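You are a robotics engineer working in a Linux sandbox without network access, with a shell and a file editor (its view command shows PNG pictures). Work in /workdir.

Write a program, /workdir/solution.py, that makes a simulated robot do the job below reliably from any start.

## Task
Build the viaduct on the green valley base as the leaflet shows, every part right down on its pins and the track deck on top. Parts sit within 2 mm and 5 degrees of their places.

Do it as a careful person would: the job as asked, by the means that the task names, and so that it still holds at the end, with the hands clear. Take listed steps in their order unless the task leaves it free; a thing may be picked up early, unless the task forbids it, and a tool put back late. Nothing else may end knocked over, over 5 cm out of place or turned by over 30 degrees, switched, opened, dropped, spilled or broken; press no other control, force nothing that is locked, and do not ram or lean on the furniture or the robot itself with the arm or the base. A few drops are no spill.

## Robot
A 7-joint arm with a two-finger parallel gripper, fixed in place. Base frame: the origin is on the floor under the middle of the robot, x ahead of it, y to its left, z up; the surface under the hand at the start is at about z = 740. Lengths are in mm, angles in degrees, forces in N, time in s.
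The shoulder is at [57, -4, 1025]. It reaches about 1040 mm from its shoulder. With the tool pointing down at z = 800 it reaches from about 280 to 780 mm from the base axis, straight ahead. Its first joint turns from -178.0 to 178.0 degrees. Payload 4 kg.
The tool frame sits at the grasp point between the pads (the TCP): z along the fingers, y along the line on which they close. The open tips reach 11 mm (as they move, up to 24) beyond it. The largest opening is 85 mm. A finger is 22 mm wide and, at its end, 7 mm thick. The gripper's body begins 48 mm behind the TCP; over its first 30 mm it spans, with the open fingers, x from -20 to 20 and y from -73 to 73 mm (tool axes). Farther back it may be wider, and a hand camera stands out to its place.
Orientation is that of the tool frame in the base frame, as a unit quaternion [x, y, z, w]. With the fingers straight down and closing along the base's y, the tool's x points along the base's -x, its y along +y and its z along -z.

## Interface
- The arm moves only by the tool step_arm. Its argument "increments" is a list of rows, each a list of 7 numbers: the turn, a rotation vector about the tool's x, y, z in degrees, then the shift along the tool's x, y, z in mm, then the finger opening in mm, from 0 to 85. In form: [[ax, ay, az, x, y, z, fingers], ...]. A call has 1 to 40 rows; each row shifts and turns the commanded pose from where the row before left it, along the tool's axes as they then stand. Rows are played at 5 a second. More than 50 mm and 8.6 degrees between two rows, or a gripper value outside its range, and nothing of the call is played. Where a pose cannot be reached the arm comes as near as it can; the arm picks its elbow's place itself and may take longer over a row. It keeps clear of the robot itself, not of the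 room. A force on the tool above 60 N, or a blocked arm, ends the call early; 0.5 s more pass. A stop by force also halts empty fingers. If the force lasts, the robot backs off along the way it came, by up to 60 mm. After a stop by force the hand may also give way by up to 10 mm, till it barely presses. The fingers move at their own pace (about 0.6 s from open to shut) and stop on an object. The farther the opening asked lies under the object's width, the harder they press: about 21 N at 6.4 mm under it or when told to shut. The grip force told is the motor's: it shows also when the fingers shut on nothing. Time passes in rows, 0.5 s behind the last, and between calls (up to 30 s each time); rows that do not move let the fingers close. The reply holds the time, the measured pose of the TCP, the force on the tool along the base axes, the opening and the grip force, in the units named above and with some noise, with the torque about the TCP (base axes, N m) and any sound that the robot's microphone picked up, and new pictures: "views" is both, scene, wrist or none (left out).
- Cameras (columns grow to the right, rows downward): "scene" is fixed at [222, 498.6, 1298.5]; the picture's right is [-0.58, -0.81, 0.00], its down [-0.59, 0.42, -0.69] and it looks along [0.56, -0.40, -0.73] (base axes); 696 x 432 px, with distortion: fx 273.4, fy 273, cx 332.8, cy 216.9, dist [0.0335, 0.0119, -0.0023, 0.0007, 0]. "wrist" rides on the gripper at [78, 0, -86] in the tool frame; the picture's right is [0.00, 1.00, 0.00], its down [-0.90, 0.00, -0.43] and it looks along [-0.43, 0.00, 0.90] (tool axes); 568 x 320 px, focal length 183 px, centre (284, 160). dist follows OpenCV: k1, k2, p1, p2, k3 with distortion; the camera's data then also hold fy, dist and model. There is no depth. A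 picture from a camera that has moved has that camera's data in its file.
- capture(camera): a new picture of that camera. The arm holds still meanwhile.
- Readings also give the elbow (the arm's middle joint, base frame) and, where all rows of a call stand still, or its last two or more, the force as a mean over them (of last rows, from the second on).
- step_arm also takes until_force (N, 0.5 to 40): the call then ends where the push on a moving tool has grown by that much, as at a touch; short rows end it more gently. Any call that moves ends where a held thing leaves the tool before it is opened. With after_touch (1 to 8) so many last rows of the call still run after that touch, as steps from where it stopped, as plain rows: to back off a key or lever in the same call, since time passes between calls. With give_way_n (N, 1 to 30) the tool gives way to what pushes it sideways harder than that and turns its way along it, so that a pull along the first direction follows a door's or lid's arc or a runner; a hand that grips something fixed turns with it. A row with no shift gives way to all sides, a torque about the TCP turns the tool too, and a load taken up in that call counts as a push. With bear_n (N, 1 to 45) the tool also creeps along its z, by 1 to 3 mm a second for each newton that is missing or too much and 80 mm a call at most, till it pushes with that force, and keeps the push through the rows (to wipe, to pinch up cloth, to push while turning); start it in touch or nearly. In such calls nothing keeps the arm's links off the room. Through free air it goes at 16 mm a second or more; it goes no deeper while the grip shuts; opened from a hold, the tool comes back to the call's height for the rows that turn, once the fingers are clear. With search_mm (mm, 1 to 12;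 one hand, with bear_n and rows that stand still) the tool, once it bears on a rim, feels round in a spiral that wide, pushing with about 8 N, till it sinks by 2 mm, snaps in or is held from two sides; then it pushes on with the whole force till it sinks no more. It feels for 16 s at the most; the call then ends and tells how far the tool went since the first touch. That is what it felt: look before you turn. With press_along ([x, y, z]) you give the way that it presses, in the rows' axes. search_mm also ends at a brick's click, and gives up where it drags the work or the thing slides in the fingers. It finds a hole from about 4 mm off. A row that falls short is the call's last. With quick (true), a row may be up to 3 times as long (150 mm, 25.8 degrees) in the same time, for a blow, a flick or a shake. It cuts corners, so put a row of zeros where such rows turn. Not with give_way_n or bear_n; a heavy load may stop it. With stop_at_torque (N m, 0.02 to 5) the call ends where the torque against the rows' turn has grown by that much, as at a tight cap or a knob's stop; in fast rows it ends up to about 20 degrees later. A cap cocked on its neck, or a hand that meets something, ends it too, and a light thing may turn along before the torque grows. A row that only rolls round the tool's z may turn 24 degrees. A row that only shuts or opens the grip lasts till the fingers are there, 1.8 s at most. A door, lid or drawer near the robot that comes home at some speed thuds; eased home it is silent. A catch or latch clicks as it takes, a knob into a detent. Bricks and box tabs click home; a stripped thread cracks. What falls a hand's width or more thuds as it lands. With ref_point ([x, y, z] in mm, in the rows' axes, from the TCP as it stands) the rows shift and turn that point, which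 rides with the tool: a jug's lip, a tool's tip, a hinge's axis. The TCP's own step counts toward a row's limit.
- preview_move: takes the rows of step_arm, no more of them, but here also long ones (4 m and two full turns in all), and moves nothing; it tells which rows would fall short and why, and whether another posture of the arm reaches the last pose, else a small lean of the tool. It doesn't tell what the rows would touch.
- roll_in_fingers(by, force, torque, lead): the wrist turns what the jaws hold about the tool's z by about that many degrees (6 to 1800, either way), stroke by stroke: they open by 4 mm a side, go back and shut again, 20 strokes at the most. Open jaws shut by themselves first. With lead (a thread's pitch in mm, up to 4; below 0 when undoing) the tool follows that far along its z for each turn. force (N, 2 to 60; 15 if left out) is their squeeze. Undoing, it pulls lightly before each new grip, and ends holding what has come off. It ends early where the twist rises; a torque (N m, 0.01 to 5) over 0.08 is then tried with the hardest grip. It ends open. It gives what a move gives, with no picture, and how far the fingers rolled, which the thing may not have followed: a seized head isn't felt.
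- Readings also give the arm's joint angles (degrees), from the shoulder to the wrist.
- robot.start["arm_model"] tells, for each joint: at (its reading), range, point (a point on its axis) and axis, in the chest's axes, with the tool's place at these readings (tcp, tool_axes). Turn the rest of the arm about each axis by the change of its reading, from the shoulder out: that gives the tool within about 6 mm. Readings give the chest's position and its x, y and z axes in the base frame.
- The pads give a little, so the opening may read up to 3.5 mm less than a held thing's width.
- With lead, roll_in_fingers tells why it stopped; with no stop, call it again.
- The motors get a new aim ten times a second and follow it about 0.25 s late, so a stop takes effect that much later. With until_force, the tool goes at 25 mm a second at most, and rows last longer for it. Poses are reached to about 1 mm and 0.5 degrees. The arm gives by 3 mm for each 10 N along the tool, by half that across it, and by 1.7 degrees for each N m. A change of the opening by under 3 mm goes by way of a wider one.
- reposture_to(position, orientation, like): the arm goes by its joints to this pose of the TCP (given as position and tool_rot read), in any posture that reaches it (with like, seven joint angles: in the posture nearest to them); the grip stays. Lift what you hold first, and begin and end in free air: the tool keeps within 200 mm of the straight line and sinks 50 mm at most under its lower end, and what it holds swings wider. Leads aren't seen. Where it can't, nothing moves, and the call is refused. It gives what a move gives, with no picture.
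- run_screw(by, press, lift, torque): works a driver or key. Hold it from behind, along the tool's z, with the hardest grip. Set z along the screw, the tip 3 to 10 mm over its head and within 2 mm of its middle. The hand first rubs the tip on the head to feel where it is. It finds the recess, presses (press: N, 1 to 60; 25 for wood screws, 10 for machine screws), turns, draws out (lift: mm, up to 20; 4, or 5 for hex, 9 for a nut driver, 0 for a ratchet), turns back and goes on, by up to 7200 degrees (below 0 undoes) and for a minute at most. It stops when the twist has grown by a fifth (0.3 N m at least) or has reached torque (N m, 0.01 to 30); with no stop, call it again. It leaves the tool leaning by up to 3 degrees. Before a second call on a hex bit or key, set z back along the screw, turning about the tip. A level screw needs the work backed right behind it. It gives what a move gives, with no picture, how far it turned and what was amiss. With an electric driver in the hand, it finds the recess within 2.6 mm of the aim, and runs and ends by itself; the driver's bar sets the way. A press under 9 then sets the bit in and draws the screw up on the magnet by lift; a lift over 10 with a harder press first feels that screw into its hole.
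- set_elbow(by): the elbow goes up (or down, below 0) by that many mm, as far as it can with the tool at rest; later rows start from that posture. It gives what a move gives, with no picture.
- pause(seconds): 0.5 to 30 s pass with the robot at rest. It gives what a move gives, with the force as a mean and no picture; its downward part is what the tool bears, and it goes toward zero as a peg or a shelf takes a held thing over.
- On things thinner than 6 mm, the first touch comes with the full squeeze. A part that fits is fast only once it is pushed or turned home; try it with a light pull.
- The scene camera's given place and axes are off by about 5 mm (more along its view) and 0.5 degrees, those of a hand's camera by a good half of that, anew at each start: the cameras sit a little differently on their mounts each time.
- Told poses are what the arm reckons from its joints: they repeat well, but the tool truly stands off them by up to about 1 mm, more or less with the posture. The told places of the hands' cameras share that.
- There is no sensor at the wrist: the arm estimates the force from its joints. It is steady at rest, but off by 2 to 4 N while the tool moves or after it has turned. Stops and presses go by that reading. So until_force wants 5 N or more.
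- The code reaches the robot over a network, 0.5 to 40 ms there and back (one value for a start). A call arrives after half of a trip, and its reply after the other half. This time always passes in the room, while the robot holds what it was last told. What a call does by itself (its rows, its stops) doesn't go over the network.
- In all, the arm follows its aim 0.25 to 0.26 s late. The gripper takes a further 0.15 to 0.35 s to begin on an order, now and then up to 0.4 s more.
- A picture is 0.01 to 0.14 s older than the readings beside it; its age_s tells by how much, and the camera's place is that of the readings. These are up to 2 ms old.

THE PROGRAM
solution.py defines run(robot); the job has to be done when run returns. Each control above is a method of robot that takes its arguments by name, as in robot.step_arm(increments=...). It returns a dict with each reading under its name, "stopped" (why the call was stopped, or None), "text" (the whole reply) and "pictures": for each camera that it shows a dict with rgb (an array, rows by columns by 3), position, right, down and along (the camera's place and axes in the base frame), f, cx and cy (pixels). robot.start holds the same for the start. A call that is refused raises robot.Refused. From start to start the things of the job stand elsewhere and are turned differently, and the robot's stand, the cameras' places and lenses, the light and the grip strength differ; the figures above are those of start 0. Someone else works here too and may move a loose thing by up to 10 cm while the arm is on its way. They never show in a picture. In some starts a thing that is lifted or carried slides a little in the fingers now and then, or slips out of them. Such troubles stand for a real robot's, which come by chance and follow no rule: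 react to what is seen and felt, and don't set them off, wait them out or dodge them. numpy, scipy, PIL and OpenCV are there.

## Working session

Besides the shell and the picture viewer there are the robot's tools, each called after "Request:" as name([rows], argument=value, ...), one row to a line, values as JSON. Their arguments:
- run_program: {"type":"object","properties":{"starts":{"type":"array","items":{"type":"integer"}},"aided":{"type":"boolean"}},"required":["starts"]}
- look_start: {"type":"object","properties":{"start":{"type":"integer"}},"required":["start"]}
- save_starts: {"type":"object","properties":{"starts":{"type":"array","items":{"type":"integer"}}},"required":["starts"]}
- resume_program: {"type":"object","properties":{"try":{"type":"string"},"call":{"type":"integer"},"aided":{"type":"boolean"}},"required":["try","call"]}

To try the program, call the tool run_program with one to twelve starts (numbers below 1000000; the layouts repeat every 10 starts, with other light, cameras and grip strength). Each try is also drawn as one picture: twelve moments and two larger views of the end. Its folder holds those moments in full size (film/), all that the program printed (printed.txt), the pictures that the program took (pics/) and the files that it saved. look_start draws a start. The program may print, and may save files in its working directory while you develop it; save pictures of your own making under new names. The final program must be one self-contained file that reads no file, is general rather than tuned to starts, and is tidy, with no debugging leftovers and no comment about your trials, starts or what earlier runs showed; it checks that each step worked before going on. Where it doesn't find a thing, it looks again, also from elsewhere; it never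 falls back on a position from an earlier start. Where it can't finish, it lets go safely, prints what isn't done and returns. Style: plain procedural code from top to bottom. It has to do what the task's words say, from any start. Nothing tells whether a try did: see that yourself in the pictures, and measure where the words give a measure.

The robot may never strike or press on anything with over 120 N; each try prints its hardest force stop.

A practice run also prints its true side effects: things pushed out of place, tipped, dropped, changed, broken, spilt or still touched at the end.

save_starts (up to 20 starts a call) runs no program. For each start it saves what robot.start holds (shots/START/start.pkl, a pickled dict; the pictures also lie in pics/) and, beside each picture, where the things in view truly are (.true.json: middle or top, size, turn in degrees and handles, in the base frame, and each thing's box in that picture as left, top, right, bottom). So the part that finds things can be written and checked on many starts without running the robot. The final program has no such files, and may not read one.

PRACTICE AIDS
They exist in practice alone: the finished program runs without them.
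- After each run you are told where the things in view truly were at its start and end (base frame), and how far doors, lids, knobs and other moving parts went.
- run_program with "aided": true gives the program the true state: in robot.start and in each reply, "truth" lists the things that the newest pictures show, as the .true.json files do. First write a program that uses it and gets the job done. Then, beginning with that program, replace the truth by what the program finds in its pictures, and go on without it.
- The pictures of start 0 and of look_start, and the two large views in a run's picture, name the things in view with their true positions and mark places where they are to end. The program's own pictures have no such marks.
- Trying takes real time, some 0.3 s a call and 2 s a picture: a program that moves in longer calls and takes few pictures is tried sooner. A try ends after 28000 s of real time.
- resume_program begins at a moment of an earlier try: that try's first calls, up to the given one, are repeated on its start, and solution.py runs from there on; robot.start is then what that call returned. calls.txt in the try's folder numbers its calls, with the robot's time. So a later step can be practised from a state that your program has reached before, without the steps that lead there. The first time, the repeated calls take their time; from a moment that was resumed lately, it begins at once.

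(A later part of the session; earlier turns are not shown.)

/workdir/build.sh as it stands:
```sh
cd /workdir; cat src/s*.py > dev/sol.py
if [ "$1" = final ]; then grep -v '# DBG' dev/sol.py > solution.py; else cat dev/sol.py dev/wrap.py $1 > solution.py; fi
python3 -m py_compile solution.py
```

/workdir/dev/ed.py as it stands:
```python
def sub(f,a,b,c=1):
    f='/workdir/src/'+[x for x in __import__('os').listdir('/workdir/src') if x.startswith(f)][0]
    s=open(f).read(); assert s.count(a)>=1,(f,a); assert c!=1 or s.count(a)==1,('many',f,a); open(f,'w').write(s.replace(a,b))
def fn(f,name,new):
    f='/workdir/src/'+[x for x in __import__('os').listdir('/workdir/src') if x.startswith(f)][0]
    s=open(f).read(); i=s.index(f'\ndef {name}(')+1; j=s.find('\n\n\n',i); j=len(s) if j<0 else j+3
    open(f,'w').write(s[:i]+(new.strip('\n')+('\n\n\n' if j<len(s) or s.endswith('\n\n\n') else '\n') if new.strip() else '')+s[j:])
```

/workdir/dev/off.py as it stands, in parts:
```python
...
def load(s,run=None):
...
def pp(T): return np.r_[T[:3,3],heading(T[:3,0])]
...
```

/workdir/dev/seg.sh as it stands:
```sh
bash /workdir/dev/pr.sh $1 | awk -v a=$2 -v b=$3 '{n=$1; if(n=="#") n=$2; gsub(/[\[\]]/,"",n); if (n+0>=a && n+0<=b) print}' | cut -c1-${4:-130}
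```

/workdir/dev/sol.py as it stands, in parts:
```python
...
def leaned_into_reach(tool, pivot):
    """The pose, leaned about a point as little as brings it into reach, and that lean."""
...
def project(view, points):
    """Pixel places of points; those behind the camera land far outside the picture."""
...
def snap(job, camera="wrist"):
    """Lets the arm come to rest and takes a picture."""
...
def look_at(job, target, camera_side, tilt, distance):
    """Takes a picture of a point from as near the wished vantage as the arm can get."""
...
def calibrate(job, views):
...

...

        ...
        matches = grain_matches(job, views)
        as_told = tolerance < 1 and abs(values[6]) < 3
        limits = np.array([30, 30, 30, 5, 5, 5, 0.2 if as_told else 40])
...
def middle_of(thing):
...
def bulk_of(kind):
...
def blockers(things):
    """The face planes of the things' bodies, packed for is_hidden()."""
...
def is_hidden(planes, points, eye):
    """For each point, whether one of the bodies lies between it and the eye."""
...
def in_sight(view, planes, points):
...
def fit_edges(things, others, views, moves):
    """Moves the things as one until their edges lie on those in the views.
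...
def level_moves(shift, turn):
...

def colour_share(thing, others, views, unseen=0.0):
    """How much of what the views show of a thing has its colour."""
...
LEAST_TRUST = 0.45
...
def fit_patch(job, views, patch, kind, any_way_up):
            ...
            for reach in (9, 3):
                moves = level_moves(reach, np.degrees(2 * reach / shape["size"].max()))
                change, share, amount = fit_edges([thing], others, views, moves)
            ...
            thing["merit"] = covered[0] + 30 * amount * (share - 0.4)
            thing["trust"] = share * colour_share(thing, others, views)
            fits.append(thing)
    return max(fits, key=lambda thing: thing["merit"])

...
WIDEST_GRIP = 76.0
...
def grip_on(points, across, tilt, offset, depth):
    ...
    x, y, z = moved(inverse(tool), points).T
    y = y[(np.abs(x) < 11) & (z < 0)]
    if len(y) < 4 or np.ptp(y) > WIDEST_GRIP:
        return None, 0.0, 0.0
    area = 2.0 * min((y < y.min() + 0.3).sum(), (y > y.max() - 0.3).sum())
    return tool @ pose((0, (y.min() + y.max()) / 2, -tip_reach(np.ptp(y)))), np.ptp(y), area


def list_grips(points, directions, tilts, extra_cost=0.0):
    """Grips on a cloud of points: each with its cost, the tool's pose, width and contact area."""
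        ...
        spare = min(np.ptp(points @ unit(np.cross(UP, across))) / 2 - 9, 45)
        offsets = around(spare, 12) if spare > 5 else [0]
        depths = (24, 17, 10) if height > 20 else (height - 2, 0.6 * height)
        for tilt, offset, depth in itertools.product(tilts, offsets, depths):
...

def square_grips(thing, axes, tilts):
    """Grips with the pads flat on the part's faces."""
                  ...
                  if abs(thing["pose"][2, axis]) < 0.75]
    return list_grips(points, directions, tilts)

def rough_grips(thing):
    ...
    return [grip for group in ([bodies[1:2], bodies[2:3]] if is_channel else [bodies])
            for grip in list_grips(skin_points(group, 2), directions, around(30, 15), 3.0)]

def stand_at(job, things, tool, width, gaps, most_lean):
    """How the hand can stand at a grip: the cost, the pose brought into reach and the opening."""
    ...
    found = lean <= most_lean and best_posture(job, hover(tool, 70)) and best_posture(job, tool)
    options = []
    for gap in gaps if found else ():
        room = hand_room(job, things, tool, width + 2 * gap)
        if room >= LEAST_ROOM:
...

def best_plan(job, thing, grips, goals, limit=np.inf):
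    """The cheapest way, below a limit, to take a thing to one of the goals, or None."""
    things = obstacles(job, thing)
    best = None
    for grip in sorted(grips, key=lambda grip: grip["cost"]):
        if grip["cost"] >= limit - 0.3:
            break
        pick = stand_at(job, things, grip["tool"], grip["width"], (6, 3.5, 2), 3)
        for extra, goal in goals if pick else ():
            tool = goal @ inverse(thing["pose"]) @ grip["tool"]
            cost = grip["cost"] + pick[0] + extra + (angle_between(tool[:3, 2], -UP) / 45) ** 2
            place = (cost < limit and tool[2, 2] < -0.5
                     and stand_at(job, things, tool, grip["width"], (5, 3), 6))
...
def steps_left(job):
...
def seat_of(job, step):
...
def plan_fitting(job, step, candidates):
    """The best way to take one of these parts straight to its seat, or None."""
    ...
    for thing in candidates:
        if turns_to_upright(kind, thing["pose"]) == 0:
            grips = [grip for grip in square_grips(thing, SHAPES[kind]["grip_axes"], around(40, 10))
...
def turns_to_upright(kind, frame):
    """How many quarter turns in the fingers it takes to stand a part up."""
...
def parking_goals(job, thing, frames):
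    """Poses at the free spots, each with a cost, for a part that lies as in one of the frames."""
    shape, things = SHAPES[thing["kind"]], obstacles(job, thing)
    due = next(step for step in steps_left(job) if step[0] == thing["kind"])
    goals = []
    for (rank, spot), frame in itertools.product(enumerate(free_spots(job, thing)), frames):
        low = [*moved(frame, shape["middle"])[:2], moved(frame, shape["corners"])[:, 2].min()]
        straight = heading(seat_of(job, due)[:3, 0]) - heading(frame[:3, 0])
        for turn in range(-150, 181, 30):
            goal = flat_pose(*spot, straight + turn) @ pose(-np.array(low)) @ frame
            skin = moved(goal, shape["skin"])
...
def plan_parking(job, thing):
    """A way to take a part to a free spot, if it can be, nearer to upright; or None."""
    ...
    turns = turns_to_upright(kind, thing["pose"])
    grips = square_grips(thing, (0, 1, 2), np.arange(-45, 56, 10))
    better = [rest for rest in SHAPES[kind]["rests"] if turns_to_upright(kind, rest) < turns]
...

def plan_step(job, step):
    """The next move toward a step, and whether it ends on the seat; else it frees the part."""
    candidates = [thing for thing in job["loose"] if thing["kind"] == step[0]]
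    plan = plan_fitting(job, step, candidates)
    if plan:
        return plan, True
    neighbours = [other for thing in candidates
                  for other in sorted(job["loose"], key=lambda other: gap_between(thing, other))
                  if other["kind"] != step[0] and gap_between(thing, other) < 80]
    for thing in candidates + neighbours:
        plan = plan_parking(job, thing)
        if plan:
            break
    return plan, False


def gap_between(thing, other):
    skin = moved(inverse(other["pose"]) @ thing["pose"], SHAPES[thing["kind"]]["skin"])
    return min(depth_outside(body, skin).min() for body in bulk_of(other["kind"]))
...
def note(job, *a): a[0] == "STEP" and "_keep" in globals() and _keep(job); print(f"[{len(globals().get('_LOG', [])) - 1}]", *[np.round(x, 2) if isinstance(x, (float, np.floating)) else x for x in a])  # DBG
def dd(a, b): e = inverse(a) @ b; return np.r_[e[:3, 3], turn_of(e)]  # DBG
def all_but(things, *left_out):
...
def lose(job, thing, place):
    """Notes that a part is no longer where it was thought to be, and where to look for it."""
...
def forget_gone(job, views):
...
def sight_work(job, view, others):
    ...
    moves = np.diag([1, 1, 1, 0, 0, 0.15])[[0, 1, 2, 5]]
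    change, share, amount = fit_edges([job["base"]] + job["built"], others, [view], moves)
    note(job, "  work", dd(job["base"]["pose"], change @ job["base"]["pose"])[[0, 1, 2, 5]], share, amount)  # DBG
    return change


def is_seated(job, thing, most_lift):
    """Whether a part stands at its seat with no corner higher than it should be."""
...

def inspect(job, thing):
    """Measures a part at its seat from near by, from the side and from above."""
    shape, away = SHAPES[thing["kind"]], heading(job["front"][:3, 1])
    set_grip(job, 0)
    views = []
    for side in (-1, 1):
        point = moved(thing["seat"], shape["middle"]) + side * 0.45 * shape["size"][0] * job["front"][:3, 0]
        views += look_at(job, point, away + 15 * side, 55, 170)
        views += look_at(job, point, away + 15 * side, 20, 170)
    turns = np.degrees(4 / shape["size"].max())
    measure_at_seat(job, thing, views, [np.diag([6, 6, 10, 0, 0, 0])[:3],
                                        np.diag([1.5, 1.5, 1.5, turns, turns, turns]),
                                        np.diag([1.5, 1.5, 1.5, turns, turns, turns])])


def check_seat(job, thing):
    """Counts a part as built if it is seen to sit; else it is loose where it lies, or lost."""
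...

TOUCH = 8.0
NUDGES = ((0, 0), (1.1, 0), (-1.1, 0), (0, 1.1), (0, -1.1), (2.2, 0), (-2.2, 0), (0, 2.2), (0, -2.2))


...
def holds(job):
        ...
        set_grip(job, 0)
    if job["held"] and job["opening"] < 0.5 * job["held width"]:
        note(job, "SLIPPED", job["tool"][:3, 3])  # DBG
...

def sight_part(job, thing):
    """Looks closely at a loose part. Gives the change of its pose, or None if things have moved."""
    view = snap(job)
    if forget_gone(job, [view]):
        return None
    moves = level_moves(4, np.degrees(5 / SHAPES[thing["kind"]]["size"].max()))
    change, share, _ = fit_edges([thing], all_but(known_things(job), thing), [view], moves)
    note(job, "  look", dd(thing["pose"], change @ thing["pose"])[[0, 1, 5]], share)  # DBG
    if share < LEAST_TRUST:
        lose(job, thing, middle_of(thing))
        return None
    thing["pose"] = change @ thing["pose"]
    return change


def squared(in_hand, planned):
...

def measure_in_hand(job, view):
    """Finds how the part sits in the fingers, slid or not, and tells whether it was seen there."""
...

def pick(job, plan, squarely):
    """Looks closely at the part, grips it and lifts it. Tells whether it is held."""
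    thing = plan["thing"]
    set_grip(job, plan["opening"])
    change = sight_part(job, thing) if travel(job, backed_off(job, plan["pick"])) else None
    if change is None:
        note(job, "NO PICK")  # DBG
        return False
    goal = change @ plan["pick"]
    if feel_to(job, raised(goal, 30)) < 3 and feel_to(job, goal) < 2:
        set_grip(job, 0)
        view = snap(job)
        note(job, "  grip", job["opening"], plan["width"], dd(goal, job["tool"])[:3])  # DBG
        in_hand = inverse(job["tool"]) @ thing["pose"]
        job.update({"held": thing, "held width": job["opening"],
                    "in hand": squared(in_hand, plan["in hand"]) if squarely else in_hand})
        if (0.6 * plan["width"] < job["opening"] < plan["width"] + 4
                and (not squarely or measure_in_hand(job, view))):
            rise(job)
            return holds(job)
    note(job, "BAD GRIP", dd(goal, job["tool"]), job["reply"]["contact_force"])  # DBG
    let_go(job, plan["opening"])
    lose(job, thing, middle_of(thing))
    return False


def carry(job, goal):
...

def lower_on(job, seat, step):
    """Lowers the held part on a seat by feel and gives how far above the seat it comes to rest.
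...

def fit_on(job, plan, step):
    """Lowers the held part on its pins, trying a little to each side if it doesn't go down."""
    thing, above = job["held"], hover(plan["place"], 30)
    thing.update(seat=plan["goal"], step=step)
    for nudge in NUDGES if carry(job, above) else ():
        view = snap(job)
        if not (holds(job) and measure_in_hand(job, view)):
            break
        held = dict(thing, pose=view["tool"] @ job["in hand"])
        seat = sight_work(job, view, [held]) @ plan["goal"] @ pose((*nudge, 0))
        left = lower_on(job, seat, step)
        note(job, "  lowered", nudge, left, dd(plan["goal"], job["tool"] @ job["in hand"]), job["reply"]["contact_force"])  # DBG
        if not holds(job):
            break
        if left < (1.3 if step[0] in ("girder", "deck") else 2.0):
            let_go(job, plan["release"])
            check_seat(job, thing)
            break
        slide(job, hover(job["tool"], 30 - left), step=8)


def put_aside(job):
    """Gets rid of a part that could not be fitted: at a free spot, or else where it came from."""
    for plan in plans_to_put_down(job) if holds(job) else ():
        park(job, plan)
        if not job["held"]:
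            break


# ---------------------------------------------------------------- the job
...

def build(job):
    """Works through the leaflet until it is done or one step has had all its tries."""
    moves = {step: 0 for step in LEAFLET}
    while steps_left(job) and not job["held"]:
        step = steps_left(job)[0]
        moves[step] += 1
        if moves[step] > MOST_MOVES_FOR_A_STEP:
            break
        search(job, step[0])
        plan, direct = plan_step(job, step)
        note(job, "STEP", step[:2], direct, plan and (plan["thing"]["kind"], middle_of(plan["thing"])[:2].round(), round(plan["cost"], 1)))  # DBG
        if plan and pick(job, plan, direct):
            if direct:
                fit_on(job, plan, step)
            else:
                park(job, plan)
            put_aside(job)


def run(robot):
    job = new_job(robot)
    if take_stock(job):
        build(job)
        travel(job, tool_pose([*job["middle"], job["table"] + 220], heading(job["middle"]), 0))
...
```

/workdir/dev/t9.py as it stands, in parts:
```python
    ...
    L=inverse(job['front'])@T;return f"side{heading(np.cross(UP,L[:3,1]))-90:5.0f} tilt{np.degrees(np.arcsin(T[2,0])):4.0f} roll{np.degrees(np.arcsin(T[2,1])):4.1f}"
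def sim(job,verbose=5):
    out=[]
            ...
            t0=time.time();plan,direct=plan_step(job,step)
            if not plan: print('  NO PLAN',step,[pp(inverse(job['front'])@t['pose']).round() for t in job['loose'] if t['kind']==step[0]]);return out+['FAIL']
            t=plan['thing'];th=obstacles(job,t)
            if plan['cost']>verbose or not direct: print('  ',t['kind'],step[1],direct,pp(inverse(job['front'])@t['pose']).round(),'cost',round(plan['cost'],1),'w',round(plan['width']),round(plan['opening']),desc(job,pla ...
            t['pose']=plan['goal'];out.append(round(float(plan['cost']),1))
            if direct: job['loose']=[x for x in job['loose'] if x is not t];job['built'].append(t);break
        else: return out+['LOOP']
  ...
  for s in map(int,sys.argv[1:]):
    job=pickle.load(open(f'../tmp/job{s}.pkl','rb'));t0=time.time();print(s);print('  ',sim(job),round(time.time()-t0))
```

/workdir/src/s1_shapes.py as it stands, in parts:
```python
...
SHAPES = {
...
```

```bash
cd /workdir && cat > tmp/e1.py <<'E'
import sys; sys.path.insert(0,'/workdir/dev')
from ed import *
sub('s4','abs(values[6]) < 3','abs(values[6]) < 8')
fn('s9','check_seat','''
def check_seat(job, thing, views):
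    """Counts a part as built if it is seen to sit; else it is loose where it lies, or lost."""
    job["built"] = all_but(job["built"], thing)
    job["loose"] = all_but(job["loose"], thing) + [thing]
    measure_at_seat(job, thing, views, [level_moves(3, turn_for(thing, 3))])
    if thing["kind"] == "deck" or not is_seated(thing):
        inspect(job, thing)
    if is_seated(thing):
        job["loose"] = all_but(job["loose"], thing)
        job["built"].append(thing)
    elif thing["trust"] < LEAST_TRUST:
        lose(job, thing, thing["seat"][:3, 3])


def check_work(job):
    """Looks along the viaduct from its side and checks each part of it again."""
    away = heading(job["front"][:3, 1])
    set_grip(job, 0)
    views = []
    for x in (-150, -50, 50, 150):
        views += look_at(job, moved(job["front"], (x, 0, 65)), away, 55, 210)
    note(job, "CHECK", len(views))  # DBG
    for thing in list(job["built"]):
        near = [view for view in views if length(view["camera"][:3, 3] - middle_of(thing)) < 290]
        if near:
            check_seat(job, thing, near)
''')
fn('s9','is_seated','''
def is_seated(thing):
    """Whether a part was seen at its seat with no corner higher than it should be."""
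    corners = SHAPES[thing["kind"]]["corners"]
    errors = moved(thing["pose"], corners) - moved(thing["seat"], corners)
    return (thing["trust"] > 0.8 * LEAST_TRUST and errors[:, 2].max() < 2.0
            and length(errors.mean(0)[:2]) < 2.5)
''')
sub('s9','''    thing["trust"] = share * colour_share(thing, others, views)
''','''    thing["trust"] = share * colour_share(thing, others, views)
    note(job, "  seated?", thing["kind"].split()[-1], dd(thing["seat"], thing["pose"]), is_seated(thing), share, thing["trust"])  # DBG
''')
sub('s9','''    note(job, "  work", dd(job["base"]["pose"], change @ job["base"]["pose"])[[0, 1, 2, 5]], share, amount)  # DBG
    return change
''','')
sub('s9','    change, share, amount = fit_edges([job["base"]] + job["built"], others, [view], moves)','    return fit_edges([job["base"]] + job["built"], others, [view], moves)[0]')
fn('s9','inspect','''
def inspect(job, thing):
    """Measures a part at its seat from near by, from the side and from above."""
    shape, away = SHAPES[thing["kind"]], heading(job["front"][:3, 1])
    to_end = 0.45 * shape["size"][0] * job["front"][:3, 0]
    set_grip(job, 0)
    views = []
    for side, tilt in itertools.product((-1, 1), (55, 20)):
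        point = moved(thing["seat"], shape["middle"]) + side * to_end
        views += look_at(job, point, away + 15 * side, tilt, 170)
    all_ways = np.diag([1.5] * 3 + [turn_for(thing, 4)] * 3)
    measure_at_seat(job, thing, views, [np.diag([6, 6, 10, 0, 0, 0])[:3], all_ways, all_ways])
''')
sub('s5','''def colour_share(''','''def turn_for(thing, shift):
    """The turn that shifts one end of a part by so much against the other."""
    return np.degrees(shift / SHAPES[thing["kind"]]["size"].max())


def colour_share(''')
sub('s7','level_moves(reach, np.degrees(2 * reach / shape["size"].max()))','level_moves(reach, turn_for(thing, 2 * reach))')
sub('s9','''TOUCH = 8.0
NUDGES = ((0, 0), (1.1, 0), (-1.1, 0), (0, 1.1), (0, -1.1), (2.2, 0), (-2.2, 0), (0, 2.2), (0, -2.2))
''','''TOUCH, PUSH = 8.0, 15.0
LONG_PARTS = ("girder", "deck")
''')
fn('s9','feel_to','''
def feel_to(job, goal, force=TOUCH):
    """Moves the tool slowly till it is there or touches something, and gives the height left."""
    step = 3 if length(goal[:3, 3] - job["tool"][:3, 3]) < 40 else 5
    slide(job, goal, step=step, until_force=force)
    return job["tool"][2, 3] - goal[2, 3]
''')
fn('s9','sight_part','''
def sight_part(job, thing):
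    """Looks closely at a loose part. Gives the change of its pose, or None if things have moved."""
    view = snap(job)
    if forget_gone(job, [view]):
        return None
    change, share, amount = fit_edges([thing], all_but(known_things(job), thing), [view],
                                      level_moves(4, turn_for(thing, 5)))
    note(job, "  look", dd(thing["pose"], change @ thing["pose"])[[0, 1, 5]], share)  # DBG
    if amount and share < LEAST_TRUST:
        lose(job, thing, middle_of(thing))
        return None
    thing["pose"] = change @ thing["pose"]
    return change
''')
fn('s9','measure_in_hand','''
def edge_patterns(view, clouds):
    """For each cloud of points, the strength and direction of the picture's edges at them."""
    level = np.log(cv2.GaussianBlur(view["rgb"], (0, 0), 0.8) + 6)
    down, right = np.gradient(3 * level - 2 * level.mean(-1, keepdims=True), axis=(0, 1))
    edges = ((right + 1j * down) ** 2).sum(-1)
    edges /= np.abs(edges) + 0.08 ** 2 + ndimage.gaussian_filter(np.abs(edges), 1.5)
    patterns = np.array([ndimage.map_coordinates(edges, project(view, points).T[::-1], order=1)
                         for points in clouds])
    return unit(patterns - patterns.sum(1, keepdims=True) / max(patterns.shape[1], 1))


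def grip_record(job, view):
    """How the part sits and looks between the fingers before it is lifted."""
    part = dict(job["held"], pose=view["tool"] @ job["in hand"])
    planes = blockers(all_but(known_things(job), job["held"]) + [part])
    points = moved(part["pose"], skin_points(SHAPES[part["kind"]]["bodies"], 1.2))
    points = points[length(points - view["camera"][:3, 3]) < 200]
    points = points[in_sight(view, planes, points)]
    return {"in hand": job["in hand"], "width": job["opening"],
            "points": moved(inverse(view["tool"]), points), "edges": edge_patterns(view, [points])[0]}


def slid_by(job, view):
    """How far the part has slid down since it was gripped, or None if it has moved otherwise."""
    def likeness(tools):
        clouds = [moved(tool, job["gripped"]["points"]) for tool in tools]
        return (edge_patterns(view, clouds) @ job["gripped"]["edges"].conj()).real

    drops = np.arange(-8, 10, 0.25)
    straight = likeness([raised(view["tool"], -drop) for drop in drops])
    askew = likeness([raised(view["tool"], -drop) @ turned_about(pose((x, 0, 0)), (x, 0, 15), (0, tilt, 0))
                      for drop, x, tilt in lattice(range(-3, 9), around(3, 1.5), (-10, -5, 5, 10))])
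    note(job, "  slide", drops[straight.argmax()], straight.max(), askew.max())  # DBG
    return drops[straight.argmax()] if straight.max() > max(0.42, askew.max() - 0.05) else None


def measure_in_hand(job, view):
    """Finds how the part sits in the fingers now, and tells whether it can be fitted so."""
    drop = slid_by(job, view)
    if drop is None or (abs(drop) > 1 and job["held"]["kind"] in LONG_PARTS):
        return False
    part = dict(job["held"], pose=raised(view["tool"], -drop) @ job["gripped"]["in hand"])
    change, share, _ = fit_edges([part], [], [view], level_moves(1.5, turn_for(part, 1)))
    error = inverse(part["pose"]) @ change @ part["pose"]
    note(job, "  hand", dd(np.eye(4), error)[[0, 1, 5]], share)  # DBG
    job["in hand"] = inverse(view["tool"]) @ part["pose"] @ pose(error[:3, 3] / 2, turn_of(error) / 2)
    return share > LEAST_TRUST
''')
fn('s9','pick','''
def pick(job, plan, squarely):
    """Looks closely at the part, grips it and lifts it. Tells whether it is held."""
    thing = plan["thing"]
    set_grip(job, plan["opening"])
    change = sight_part(job, thing) if travel(job, backed_off(job, plan["pick"])) else None
    if change is None:
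        note(job, "NO PICK")  # DBG
        return False
    goal = change @ plan["pick"]
    if feel_to(job, raised(goal, 30)) < 3 and feel_to(job, goal) < 3:
        set_grip(job, 0)
        view = snap(job)
        note(job, "  grip", job["opening"], plan["width"], dd(goal, job["tool"])[:3])  # DBG
        if (0.8 if squarely else 0.6) * plan["width"] < job["opening"] < plan["width"] + 4:
            in_hand = inverse(job["tool"]) @ thing["pose"]
            job["held"] = thing
            job["in hand"] = squared(in_hand, plan["in hand"]) if squarely else in_hand
            job["gripped"] = grip_record(job, view)
            rise(job)
            return holds(job)
    note(job, "BAD GRIP", dd(goal, job["tool"]), job["reply"]["contact_force"])  # DBG
    let_go(job, plan["opening"])
    lose(job, thing, middle_of(thing))
    return False
''')
sub('s9','job["held width"]:','job["gripped"]["width"]:')
fn('s9','lower_on','''
def lower_on(job, seat):
    """Lowers the held part on a seat by feel and gives how far above the seat it comes to rest.

    Girders and the deck go down a little aside, clear of what stands at one of their ends. A part
    that sticks on the tapers of its pins is pushed on.
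    """
    def tool_at(aside, height):
        shifted = pose(aside * job["base"]["pose"][:3, 0] + 6 * UP) @ seat
        leaned = leaned_into_reach(shifted @ inverse(job["in hand"]), shifted[:3, 3])[0]
        return raised(leaned, height - 6)

    def height():
        return (job["tool"] @ job["in hand"] - seat)[2, 3]

    kind, aside = job["held"]["kind"], 0.0
    if kind == "deck":
        feel_to(job, tool_at(2, -4))
        if height() > 4.3:
            return height()
        aside = -0.5
        feel_to(job, tool_at(aside, height()))
    elif kind == "girder" and sum(step[0] == kind for step in steps_left(job)) > 1:
        feel_to(job, tool_at(2.5, 10))
        feel_to(job, tool_at(0, 7))
    feel_to(job, tool_at(aside, -5))
    if kind not in LONG_PARTS and 2 < height() < 7.3:
        note(job, "  PUSH", height())  # DBG
        feel_to(job, raised(job["tool"], -height() - 3), PUSH)
        if not measure_in_hand(job, snap(job)):
            return np.inf
    return height()
''')
fn('s9','fit_on','''
def fit_on(job, plan, step):
    """Lowers the held part on its pins, trying a little to the sides if it doesn't go down."""
    thing = job["held"]
    thing.update(seat=plan["goal"], step=step)
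    if not carry(job, hover(plan["place"], 30)):
        return
    for attempt in range(4):
        view = snap(job)
        if not (holds(job) and measure_in_hand(job, view)):
            break
        seat = sight_work(job, view, [dict(thing, pose=view["tool"] @ job["in hand"])]) @ plan["goal"]
        seat[2, 3] = plan["goal"][2, 3]
        spread = min(0.8 + 0.15 * job["misses"], 2.4) if attempt else 0.0
        nudge = moved(flat_pose(0, 0, 0, 137.5 * job["misses"]), (spread, 0, 0))
        height = lower_on(job, pose(nudge) @ seat)
        note(job, "  lowered", nudge[:2], height, dd(plan["goal"], job["tool"] @ job["in hand"]), job["reply"]["contact_force"])  # DBG
        if not holds(job):
            break
        if -3.5 < height < 2:
            set_grip(job, plan["release"])
            job["held"] = None
            break
        job["misses"] += 1
        slide(job, hover(job["tool"], 30 + (plan["place"] - job["tool"])[2, 3]), step=8)
    if not job["held"]:
        rise(job)
        check_seat(job, thing, [snap(job)])
''')
fn('s9','build','''
def build(job):
    """Works through the leaflet until it is done or one step has had all its tries."""
    moves = {step: 0 for step in LEAFLET}
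    while steps_left(job) and not job["held"]:
        step = steps_left(job)[0]
        moves[step] += 1
        if moves[step] > MOST_MOVES_FOR_A_STEP:
            break
        if moves[step] == 1:
            job["misses"] = 0
        search(job, step[0])
        plan, direct = plan_step(job, step)
        note(job, "STEP", step[:2], direct, plan and (plan["thing"]["kind"], middle_of(plan["thing"])[:2].round(), round(plan["cost"], 1)))  # DBG
        if plan and pick(job, plan, direct):
            if direct:
                fit_on(job, plan, step)
            else:
                park(job, plan)
            put_aside(job)
            if direct and not job["held"] and (step in steps_left(job) or not steps_left(job)):
                check_work(job)
''')
E
python3 tmp/e1.py && bash build.sh && echo ok
```

```text
ok
```

```bash
cd /workdir && cat > tmp/e2.py <<'E'
import sys; sys.path.insert(0,'/workdir/dev')
from ed import *
sub('s9','''    if not carry(job, hover(plan["place"], 30)):
        return
    for attempt in range(4):
''','''    for attempt in range(4) if carry(job, hover(plan["place"], 30)) else ():
''')
sub('s9','''    if not job["held"]:
        rise(job)
        check_seat''','''    if not job["held"] and length((job["tool"] - plan["place"])[:2, 3]) < 40:
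        rise(job)
        check_seat''')
sub('s9','''        if plan and pick(job, plan, direct):
''','''        if not plan:
            job["loose"] = [thing for thing in job["loose"] if thing["kind"] != step[0]]
        elif pick(job, plan, direct):
''')
fn('s8','plan_step','''
def plan_step(job, step):
    """The next move toward a step, and whether it ends on the seat; else it frees the part."""
    seated = {"kind": step[0], "pose": seat_of(job, step)}
    in_the_way = [thing for thing in job["loose"] if gap_between(seated, thing) < 16]
    candidates = in_the_way or [thing for thing in job["loose"] if thing["kind"] == step[0]]
    plan = plan_fitting(job, step, candidates) if len(in_the_way) < 2 else None
    if plan:
        return plan, True
    neighbours = [other for thing in candidates
                  for other in sorted(job["loose"], key=lambda other: gap_between(thing, other))
                  if other["kind"] != thing["kind"] and gap_between(thing, other) < 80]
    for thing in candidates + neighbours:
        plan = plan_parking(job, thing)
        if plan:
            break
    return plan, False
''')
sub('s8','if turns_to_upright(kind, thing["pose"]) == 0:','if thing["kind"] == kind and turns_to_upright(kind, thing["pose"]) == 0:')
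sub('s8','''    options = []
    for gap in gaps if found else ():
''','''    over_table = moved(tool, hand_points(job, width)[0])[:, 2].min() > job["table"] + 0.8
    options = []
    for gap in gaps if found and over_table else ():
''')
sub('s8','''def best_plan(''','''def fouls(job, thing, grip):
    """Whether a pad would bear on one of the part's pins, or the rest of the hand on the part."""
    shape, in_hand = SHAPES[thing["kind"]], inverse(grip["tool"]) @ thing["pose"]
    pins = [corner for body in shape["bodies"] if body["is_pin"] for corner in body["corners"]]
    x, y, z = moved(in_hand, np.reshape(pins, (-1, 3))).T
    on_pad = (np.abs(x) < 13) & (np.abs(y) > grip["width"] / 2) & (z < tip_reach(grip["width"]) + 2)
    rest = moved(inverse(in_hand), hand_points(job, grip["width"])[1])
    return on_pad.any() or any(depth_outside(body, rest).min() < 4 for body in shape["bodies"])


def hidden_share(job, planes, thing, tool):
    """How much of a part other things hide from the camera when the tool is at a pose."""
    corners = np.concatenate([body["corners"] for body in bulk_of(thing["kind"])])
    return is_hidden(planes, moved(thing["pose"], corners), (tool @ job["mount"])[:3, 3]).mean()


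def best_plan(''')
sub('s8','''    things = obstacles(job, thing)
    best = None
    for grip in sorted(grips, key=lambda grip: grip["cost"]):
        if grip["cost"] >= limit - 0.3:
            break
        pick = stand_at(job, things, grip["tool"], grip["width"], (6, 3.5, 2), 3)
        for extra, goal in goals if pick else ():
            tool = goal @ inverse(thing["pose"]) @ grip["tool"]
            cost = grip["cost"] + pick[0] + extra + (angle_between(tool[:3, 2], -UP) / 45) ** 2
''','''    things, planes = obstacles(job, thing), blockers(all_but(known_things(job), thing))
    best = None
    for grip in sorted(grips, key=lambda grip: grip["cost"]):
        if grip["cost"] >= limit - 0.3:
            break
        pick = stand_at(job, things, grip["tool"], grip["width"], (6, 3.5, 2), 3)
        if not pick or fouls(job, thing, grip):
            continue
        picking = grip["cost"] + pick[0] + 4 * hidden_share(job, planes, thing, pick[1])
        for extra, goal in goals:
            tool = goal @ inverse(thing["pose"]) @ grip["tool"]
            cost = picking + extra + (angle_between(tool[:3, 2], -UP) / 45) ** 2
''')
sub('s8','offsets = around(spare, 12) if spare > 5 else [0]','offsets = around(spare, 12) if spare > 5 else around(least_offset, 3)')
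sub('s8','def list_grips(points, directions, tilts, extra_cost=0.0):','def list_grips(points, directions, tilts, least_offset=0.0, extra_cost=0.0):')
sub('s8','around(30, 15), 3.0)]','around(30, 15), 0, 3.0)]')
sub('s8','def square_grips(thing, axes, tilts):','def square_grips(thing, axes, tilts, least_offset=0.0):')
sub('s8','return list_grips(points, directions, tilts)','return list_grips(points, directions, tilts, least_offset)')
sub('s8','np.arange(-45, 56, 10))','np.arange(-45, 56, 10), 9)')
E
python3 tmp/e2.py && bash build.sh && cd dev && cat > t24.py <<'E'
from off import *
def desc(job,T): 
    L=inverse(job['front'])@T;return f"side{heading(np.cross(UP,L[:3,1]))-90:5.0f} tilt{np.degrees(np.arcsin(T[2,0])):4.0f} roll{np.degrees(np.arcsin(T[2,1])):4.0f}"
jobs=pickle.load(open('../runs/012_start23/jobs.pkl','rb'))
J={}
for i in jobs:
    j=pickle.loads(jobs[i]); J[steps_left(j)[0][0]]=jobs[i]
rng=np.random.default_rng(int(sys.argv[1]))
for kind in sys.argv[2:] or J:
    for r,rest in enumerate(SHAPES[kind]['rests'][1:]):
        job=pickle.loads(J[kind]); job['hand points']={}; step=steps_left(job)[0]
        t=[t for t in job['loose'] if t['kind']==kind][0]
        for _ in range(200):
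            t['pose']=job['front']@flat_pose(rng.uniform(-220,220),rng.uniform(-350,-80),0,rng.uniform(0,360))@rest
            if clearance(obstacles(job,t),moved(t['pose'],SHAPES[kind]['skin']))>3: break
        print(kind,rest[2,:3],pp(inverse(job['front'])@t['pose'])[:2].round())
        for k in range(5):
            t0=time.time();plan,direct=plan_step(job,step)
            if not plan: print('   NO PLAN',round(time.time()-t0)); break
            if direct: break
            u=plan['thing']; u['pose']=plan['goal']
            print('   ',u['kind'] if u is not t else '',u['pose'][2,:3].round(1),'c',round(plan['cost'],1),'w',round(plan['width']),desc(job,plan['pick']),'|',desc(job,plan['place']),round(time.time()-t0))
E
export OMP_NUM_THREADS=1; (timeout 500 python3 t24.py 1 abutment footing "tall pier" > ../tmp/o1.txt 2>&1 & timeout 500 python3 t24.py 1 cap girder deck > ../tmp/o2.txt 2>&1; wait); cat ../tmp/o1.txt ../tmp/o2.txt | sed 's/  */ /g'
```

```text
abutment [1. 0. 0.] [ 23. -70.]
 [0. 0. 1.] c 3.9 w 38 side -38 tilt 45 roll -0 | side -90 tilt -45 roll 0 2
abutment [0. 1. 0.] [-103. -147.]
 [0. 0. 1.] c 3.8 w 40 side -251 tilt 55 roll 0 | side 60 tilt -35 roll 0 2
abutment [ 0. -1. 0.] [ 196. -126.]
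 [0. 0. 1.] c 4.1 w 40 side 15 tilt 55 roll 0 | side -180 tilt -35 roll 0 2
abutment [-1. 0. 0.] [-143. -102.]
 [0. 0. 1.] c 3.2 w 38 side -24 tilt 45 roll 0 | side 90 tilt -45 roll 0 2
abutment [ 0. 0. -1.] [ 126. -298.]
 [-1. 0. 0.] c 3.8 w 38 side -161 tilt 45 roll 0 | side 0 tilt -45 roll 0 3
 [-1. 0. 0.] c 0.5 w 38 side -180 tilt 5 roll -0 | side -180 tilt 5 roll -0 4
 [0. 0. 1.] c 3.1 w 38 side 0 tilt 45 roll 0 | side 90 tilt -45 roll 0 1
footing [1. 0. 0.] [ 152. -112.]
 [1. 0. 0.] c 2.4 w 14 side -10 tilt 15 roll 0 | side -90 tilt 15 roll 0 4
 [0. 0. 1.] c 7.9 w 38 side -0 tilt 45 roll -0 | side -90 tilt -45 roll 0 4
footing [-1. 0. 0.] [ -95. -343.]
 [0. 0. 1.] c 8.1 w 56 side -38 tilt 55 roll 0 | side 90 tilt -35 roll -0 4
footing [ 0.56 0. -0.83] [ 142. -114.]
 [1. 0. 0.] c 6.1 w 56 side -212 tilt 15 roll -0 | side -0 tilt -41 roll -0 2
 [1. 0. 0.] c 2.4 w 56 side -0 tilt 5 roll -0 | side -0 tilt 5 roll -0 4
 [0. 0. 1.] c 7.9 w 38 side -0 tilt 45 roll -0 | side -90 tilt -45 roll 0 4
footing [-0.56 0. -0.83] [-113. -146.]
 [-1. 0. 0.] c 4.2 w 56 side -14 tilt -15 roll -0 | side -240 tilt 41 roll -0 1
 [0. 0. 1.] c 6.1 w 56 side -240 tilt -35 roll -0 | side -90 tilt 55 roll -0 3
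tall pier [1. 0. 0.] [ 160. -361.]
 [0. 0. 1.] c 3.5 w 32 side -153 tilt 45 roll -0 | side -90 tilt -45 roll 0 1
tall pier [ 0. -1. 0.] [-203. -252.]
 [0. 0. 1.] c 3.9 w 18 side -28 tilt 35 roll 0 | side 60 tilt -55 roll 0 2
tall pier [0. 1. 0.] [ 190. -168.]
 [0. 0. 1.] c 3.8 w 18 side -68 tilt 35 roll 0 | side 60 tilt -55 roll -0 2
tall pier [-1. 0. 0.] [ -5. -179.]
 [0. 0. 1.] c 3.2 w 32 side -106 tilt 35 roll 0 | side 60 tilt -55 roll 0 1
/workdir/dev/sol.py:1277: RuntimeWarning: invalid value encountered in scalar divide
 + 2 * (1 - depth / depths[0]) + 120 / (area + 30))
/workdir/dev/sol.py:1277: RuntimeWarning: divide by zero encountered in scalar divide
 + 2 * (1 - depth / depths[0]) + 120 / (area + 30))
cap [1. 0. 0.] [ 9. -89.]
 [0. 0. 1.] c 5.3 w 38 side -38 tilt 55 roll -0 | side -90 tilt -35 roll 0 3
cap [ 0. -1. 0.] [ 200. -260.]
 [0. 0. 1.] c 5.9 w 24 side -208 tilt -35 roll 0 | side 0 tilt 55 roll 0 4
cap [0. 1. 0.] [ -81. -139.]
 [0. 0. 1.] c 3.9 w 24 side -251 tilt 55 roll 0 | side -0 tilt -35 roll 0 3
cap [-1. 0. 0.] [ -16. -317.]
 [0. 0. 1.] c 3.9 w 38 side -125 tilt 45 roll 0 | side 60 tilt -45 roll 0 3
cap [ 0.71 0. -0.71] [ 199. -155.]
 [1. 0. 0.] c 1.4 w 38 side -255 tilt 5 roll -0 | side -0 tilt -40 roll -0 1
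 [1. 0. 0.] c 0.5 w 38 side -180 tilt 5 roll 0 | side -180 tilt 5 roll 0 2
 [1. 0. 0.] c 0.5 w 38 side -180 tilt 5 roll 0 | side -180 tilt 5 roll 0 2
 [1. 0. 0.] c 0.5 w 38 side -180 tilt 5 roll 0 | side -180 tilt 5 roll 0 2
 [1. 0. 0.] c 0.5 w 38 side -180 tilt 5 roll 0 | side -180 tilt 5 roll 0 2
cap [-0.71 0. -0.71] [-102. -306.]
 [-1. 0. 0.] c 1.0 w 38 side 79 tilt 15 roll 0 | side 0 tilt -30 roll 0 1
 [-1. 0. 0.] c 0.5 w 38 side -180 tilt 5 roll -0 | side -180 tilt 5 roll -0 2
 [-1. 0. 0.] c 0.5 w 38 side -180 tilt 5 roll -0 | side -180 tilt 5 roll -0 2
 [-1. 0. 0.] c 0.5 w 38 side -180 tilt 5 roll -0 | side -180 tilt 5 roll -0 2
 [-1. 0. 0.] c 0.5 w 38 side -180 tilt 5 roll -0 | side -180 tilt 5 roll -0 2
cap [ 0. -0.27 -0.96] [ 6. -318.]
 [ 0. -1. 0.] c 3.9 w 24 side 44 tilt 25 roll 0 | side -180 tilt -49 roll 0 2
 [ 0. -1. 0.] c 0.6 w 24 side -0 tilt 5 roll 0 | side 0 tilt 5 roll -0 3
 [0. 0. 1.] c 4.9 w 24 side -180 tilt 55 roll 0 | side -180 tilt -35 roll -0 3
cap [ 0. 0.27 -0.96] [ 123. -183.]
 [-1. 0. 0.] c 6.0 w 38 side 60 tilt -34 roll -16 | side -150 tilt 55 roll -0 2
 [0. 0. 1.] c 5.5 w 38 side -150 tilt -35 roll -0 | side -120 tilt 55 roll -0 3
girder [1. 0. 0.] [-210. -205.]
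 [0. 0. 1.] c 3.7 w 23 side 75 tilt 45 roll -0 | side -90 tilt -45 roll 0 3
girder [0. 1. 0.] [-186. -172.]
 [1. 0. 0.] c 4.2 w 16 side 37 tilt 35 roll -0 | side 90 tilt -55 roll -0 1
 [0. 0. 1.] c 5.3 w 23 side -180 tilt -35 roll 0 | side -240 tilt 55 roll 0 3
girder [ 0. -1. 0.] [-162. -125.]
 [1. 0. 0.] c 4.3 w 16 side -24 tilt 35 roll 0 | side -90 tilt -55 roll 0 1
 [0. 0. 1.] c 5.3 w 23 side -180 tilt -35 roll 0 | side -240 tilt 55 roll 0 3
girder [-1. 0. 0.] [ 124. -291.]
 [0. 0. 1.] c 4.5 w 23 side 19 tilt 45 roll 0 | side 90 tilt -45 roll -0 3
girder [ 0. 0. -1.] [-136. -328.]
 [-1. 0. 0.] c 3.6 w 23 side -142 tilt 35 roll 0 | side -30 tilt -55 roll 0 1
 [0. 0. 1.] c 3.5 w 23 side -30 tilt 45 roll 0 | side 90 tilt -45 roll -0 2
deck [0. 1. 0.] [ 157. -122.]
 [0. 1. 0.] c 2.3 w 17 side 80 tilt 5 roll 0 | side -90 tilt 5 roll 0 4
 [0. 1. 0.] c 2.2 w 17 side 90 tilt 5 roll -0 | side 90 tilt 5 roll -0 3
 [0. 1. 0.] c 2.2 w 17 side 90 tilt 5 roll -0 | side 90 tilt 5 roll -0 3
 [0. 1. 0.] c 2.2 w 17 side 90 tilt 5 roll -0 | side 90 tilt 5 roll -0 3
 [0. 1. 0.] c 2.2 w 17 side 90 tilt 5 roll -0 | side 90 tilt 5 roll -0 3
deck [ 0. -1. 0.] [-106. -343.]
 [ 0. -1. 0.] c 2.5 w 17 side -218 tilt 15 roll -0 | side -90 tilt 15 roll -0 3
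 [ 0. -1. 0.] c 2.5 w 17 side -90 tilt 15 roll -0 | side -90 tilt 15 roll -0 3
 [ 0. -1. 0.] c 2.5 w 17 side -90 tilt 15 roll -0 | side -90 tilt 15 roll -0 3
 [ 0. -1. 0.] c 2.5 w 17 side -90 tilt 15 roll -0 | side -90 tilt 15 roll -0 3
 [ 0. -1. 0.] c 2.5 w 17 side -90 tilt 15 roll -0 | side -90 tilt 15 roll -0 3
deck [ 0. 0. -1.] [ 204. -309.]
 [ 0. 0. -1.] c 0.8 w 29 side -96 tilt 5 roll -0 | side 90 tilt 5 roll -0 2
 [ 0. 0. -1.] c 0.8 w 29 side 90 tilt 5 roll -0 | side 90 tilt 5 roll -0 3
 [ 0. 0. -1.] c 0.8 w 29 side 90 tilt 5 roll -0 | side 90 tilt 5 roll -0 2
 [ 0. 0. -1.] c 0.8 w 29 side 90 tilt 5 roll -0 | side 90 tilt 5 roll -0 3
 [ 0. 0. -1.] c 0.8 w 29 side 90 tilt 5 roll -0 | side 90 tilt 5 roll -0 3
```

```bash
cd /workdir && cat > tmp/e3.py <<'E'
import sys; sys.path.insert(0,'/workdir/dev')
from ed import *
sub('s8','''    y = y[(np.abs(x) < 11) & (z < 0)]
    if len(y) < 4 or np.ptp(y) > WIDEST_GRIP:
        return None, 0.0, 0.0
    area = 2.0 * min((y < y.min() + 0.3).sum(), (y > y.max() - 0.3).sum())
''','''    y, well_in = y[(np.abs(x) < 11) & (z < 0)], y[(np.abs(x) < 10) & (z < -1.5)]
    if len(y) < 4 or np.ptp(y) > WIDEST_GRIP:
        return None, 0.0, 0.0
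    area = 2.0 * min((well_in < y.min() + 0.3).sum(), (well_in > y.max() - 0.3).sum())
''')
sub('s8','(height - 2, 0.6 * height)','(max(height - 2, 1), 0.6 * height)')
sub('s8','    return list_grips(points, directions, tilts, least_offset)','    return [grip for grip in list_grips(points, directions, tilts, least_offset) if grip["area"] > 8]')
sub('s8','''        straight = heading(seat_of(job, due)[:3, 0]) - heading(frame[:3, 0])
''','''        if frame[2, 2] > 0.9:
            handy = heading(seat_of(job, due)[:3, 0]) - heading(frame[:3, 0])
        else:
            handy = heading(-spot) - heading(frame[:3, 2])
''')
sub('s8','straight + turn','handy + turn')
sub('s8','''for a part that lies as in one of the frames."""''','''for a part that lies as in one of the frames.

    An upright part is best turned like its seat, any other with its top toward the robot.
    """''')
E
python3 tmp/e3.py && bash build.sh && cd dev; export OMP_NUM_THREADS=1; (timeout 500 python3 t24.py 2 footing girder > ../tmp/o1.txt 2>&1 & timeout 500 python3 t24.py 1 cap  > ../tmp/o2.txt 2>&1; wait); cat ../tmp/o1.txt ../tmp/o2.txt | sed 's/  */ /g; s/side -*[0-9]* //g; s/roll -*0//g'; sed -i "s/job\['built'\].append(t)/t['step']=step;job['built'].append(t)/; s#job=pickle.load(open(f'../tmp/job{s}.pkl','rb'))#job=pickle.loads(list(pickle.load(open(f'../runs/012_start{s}/jobs.pkl','rb')).values())[0]);job['hand points']={}#; s/verbose=5/verbose=6/" t9.py;  (timeout 500 python3 t9.py 20 21 23 24 25 > ../tmp/o1.txt 2>&1 & timeout 500 python3 t9.py 26 27 28 29  > ../tmp/o2.txt 2>&1; wait); cat ../tmp/o1.txt ../tmp/o2.txt | sed 's/  */ /g' | cut -c1-150
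```

```text
footing [1. 0. 0.] [-102. -276.]
 [1. 0. 0.] c 3.8 w 14 tilt 15  | tilt 15  4
 [0. 0. 1.] c 8.6 w 56 tilt 55  | tilt -35  2
footing [-1. 0. 0.] [ -23. -173.]
 [0. 0. 1.] c 6.1 w 56 tilt -35  | tilt 55  3
footing [ 0.56 0. -0.83] [ 6. -113.]
 [1. 0. 0.] c 5.8 w 56 tilt -15  | tilt 41  1
 [0. 0. 1.] c 6.2 w 56 tilt -35  | tilt 55  2
footing [-0.56 0. -0.83] [ -76. -101.]
 [-1. 0. 0.] c 6.9 w 56 tilt -5  | tilt 51  1
 [0. 0. 1.] c 6.2 w 56 tilt -35  | tilt 55  2
girder [1. 0. 0.] [ 92. -316.]
 [0. 0. 1.] c 5.1 w 23 tilt 45  | tilt -45  4
girder [0. 1. 0.] [-124. -115.]
 [1. 0. 0.] c 4.2 w 16 tilt 35  | tilt -55  1
 [1. 0. 0.] c 0.4 w 23 tilt 5  | tilt 5  3
 [1. 0. 0.] c 0.4 w 23 tilt 5  | tilt 5  3
 [1. 0. 0.] c 0.4 w 23 tilt 5  | tilt 5  3
 [1. 0. 0.] c 0.4 w 23 tilt 5  | tilt 5  3
girder [ 0. -1. 0.] [ 158. -169.]
 [1. 0. 0.] c 3.9 w 16 tilt 35  | tilt -55  1
 [1. 0. 0.] c 0.4 w 23 tilt 5  | tilt 5  3
 [1. 0. 0.] c 0.4 w 23 tilt 5  | tilt 5  3
 [1. 0. 0.] c 0.4 w 23 tilt 5  | tilt 5  3
 [1. 0. 0.] c 0.4 w 23 tilt 5  | tilt 5  3
girder [-1. 0. 0.] [ 2. -184.]
 [0. 0. 1.] c 3.9 w 23 tilt 45  | tilt -45  3
girder [ 0. 0. -1.] [ -27. -109.]
 [1. 0. 0.] c 3.8 w 23 tilt 35  | tilt -55  1
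 [0. 0. 1.] c 3.9 w 23 tilt 45  | tilt -45  3
cap [1. 0. 0.] [ 9. -89.]
 [0. 0. 1.] c 5.5 w 38 tilt 45  | tilt -45  3
cap [ 0. -1. 0.] [ 200. -260.]
 [0. 0. 1.] c 6.2 w 24 tilt -35  | tilt 55  3
cap [0. 1. 0.] [ -81. -139.]
 [0. 0. 1.] c 4.1 w 24 tilt 55  | tilt -35  4
cap [-1. 0. 0.] [ -16. -317.]
 [0. 0. 1.] c 4.1 w 38 tilt 45  | tilt -45  3
cap [ 0.71 0. -0.71] [ 199. -155.]
 [1. 0. 0.] c 1.4 w 38 tilt 5  | tilt -40  1
 [1. 0. 0.] c 0.8 w 38 tilt 5  | tilt 5  2
 [1. 0. 0.] c 0.8 w 38 tilt 5  | tilt 5  2
 [1. 0. 0.] c 0.8 w 38 tilt 5  | tilt 5  2
 [1. 0. 0.] c 0.8 w 38 tilt 5  | tilt 5  2
cap [-0.71 0. -0.71] [-102. -306.]
 [-1. 0. 0.] c 1.1 w 38 tilt 15  | tilt -30  1
 [-1. 0. 0.] c 0.8 w 38 tilt 5  | tilt 5  2
 [-1. 0. 0.] c 0.8 w 38 tilt 5  | tilt 5  2
 [-1. 0. 0.] c 0.8 w 38 tilt 5  | tilt 5  2
 [-1. 0. 0.] c 0.8 w 38 tilt 5  | tilt 5  2
cap [ 0. -0.27 -0.96] [ 6. -318.]
 [ 0. -1. 0.] c 3.3 w 24 tilt 35  | tilt -39  2
 [ 0. -1. 0.] c 0.8 w 24 tilt 5  | tilt 5  3
 [ 0. -1. 0.] c 0.8 w 24 tilt 5  | tilt 5  3
 [ 0. -1. 0.] c 0.8 w 24 tilt 5  | tilt 5  3
 [ 0. -1. 0.] c 0.8 w 24 tilt 5  | tilt 5  3
cap [ 0. 0.27 -0.96] [ 123. -183.]
 [-1. 0. 0.] c 6.5 w 38 tilt -34 roll -16 | tilt 55  2
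 [-1. 0. 0.] c 0.6 w 38 tilt 5  | tilt 5  2
 [-1. 0. 0.] c 0.8 w 38 tilt 5  | tilt 5  2
 [-1. 0. 0.] c 0.8 w 38 tilt 5  | tilt 5  2
 [-1. 0. 0.] c 0.8 w 38 tilt 5  | tilt 5  2
20
 abutment 190 False [ 290. -162. 0. 168.] cost 0.9 w 38 50 side 78 tilt -15 roll 0.0 | side -90 tilt -15 roll 0.0 room 6.5 22.0 [-2. 0. 41.] 2.9
 [0.8, 0.9, 1.4, 2.5, 1.6, 4.1, 0.3, 0.3, 0.4, 0.7, 0.7, 1.0, 0.8, 0.6, 1.0, 1.6, 0.9] 8
21
 [0.5, 0.4, 2.5, 1.5, 3.2, 4.9, 0.7, 0.3, 0.8, 0.7, 1.3, 0.6, 0.8, 0.9, 5.5, 0.6] 6
23
 footing 90 False [-112. -72. 0. 101.] cost 3.0 w 56 68 side 11 tilt 15 roll 0.0 | side -90 tilt 15 roll 0.0 room 8.2 20.4 [-2. 0. 5.] 1.6
 [1.9, 2.3, 3.0, 2.9, 3.0, 3.5, 0.4, 0.5, 2.0, 0.9, 0.8, 5.0, 2.6, 2.5, 2.5, 2.8, 2.7] 11
24
 girder 135 False [ -10. -73. 0. -174.] cost 7.4 w 3 15 side -84 tilt 15 roll 0.0 | side -240 tilt 15 roll 0.0 room 2.9 22.0 [13. 10. 16.] 2.5
 [0.3, 0.5, 2.5, 1.6, 3.2, 0.3, 0.7, 1.2, 0.6, 1.0, 1.5, 0.6, 0.7, 1.3, 7.4, 0.6, 0.6] 9
25
 footing 90 False [-275. 10. 0. 93.] cost 8.2 w 33 45 side 78 tilt 0 roll15.0 | side -15 tilt 0 roll15.0 room 8.8 22.0 [-1. 0. 13.] 1.8
 [1.9, 0.9, 2.7, 1.5, 8.2, 3.2, 1.7, 1.0, 0.3, 0.9, 0.7, 0.7, 1.2, 0.9, 0.6, 0.8, 0.9] 7
26
 cap 90 False [250. -16. 0. 91.] cost 6.9 w 24 36 side -269 tilt 5 roll 0.0 | side 0 tilt 5 roll 0.0 room 3.2 22.0 [ 0. 10. 8.] 1.9
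 [0.6, 1.9, 2.5, 1.5, 3.2, 0.4, 0.5, 0.5, 0.6, 0.6, 6.9, 0.8, 0.6, 0.6, 0.6, 2.8, 0.6] 8
27
 cap 90 False [ 248. -1. 0. -129.] cost 13.8 w 29 41 side -264 tilt 0 roll15.0 | side -135 tilt 0 roll15.0 room 1.1 22.0 [10. 1. 12.] 4.1
 [0.7, 1.8, 2.5, 1.5, 3.2, 1.3, 0.4, 0.3, 1.0, 0.7, 13.8, 0.8, 1.1, 0.8, 0.9, 4.3, 1.0] 10
28
 footing 90 True [-292. 48. 0. 48.] cost 9.4 w 26 38 side 47 tilt 23 roll 1.3 | side 0 tilt 20 roll 0.0 room 2.4 2.5 [ 0. 18. 14.] 0.1
 [1.2, 0.7, 2.6, 1.5, 9.4, 0.6, 0.3, 0.3, 1.0, 0.8, 3.3, 1.1, 0.8, 0.6, 0.8, 0.9] 5
29
 footing 90 False [-99. -75. 0. -84.] cost 2.9 w 56 68 side -174 tilt -5 roll 0.0 | side -90 tilt -5 roll 0.0 room 8.8 8.8 [-0. 0. 3.] 1.4
 [0.3, 0.6, 2.5, 1.8, 2.9, 3.2, 2.4, 0.3, 0.4, 0.9, 0.6, 3.2, 0.6, 0.7, 0.6, 1.1, 0.6] 7
```

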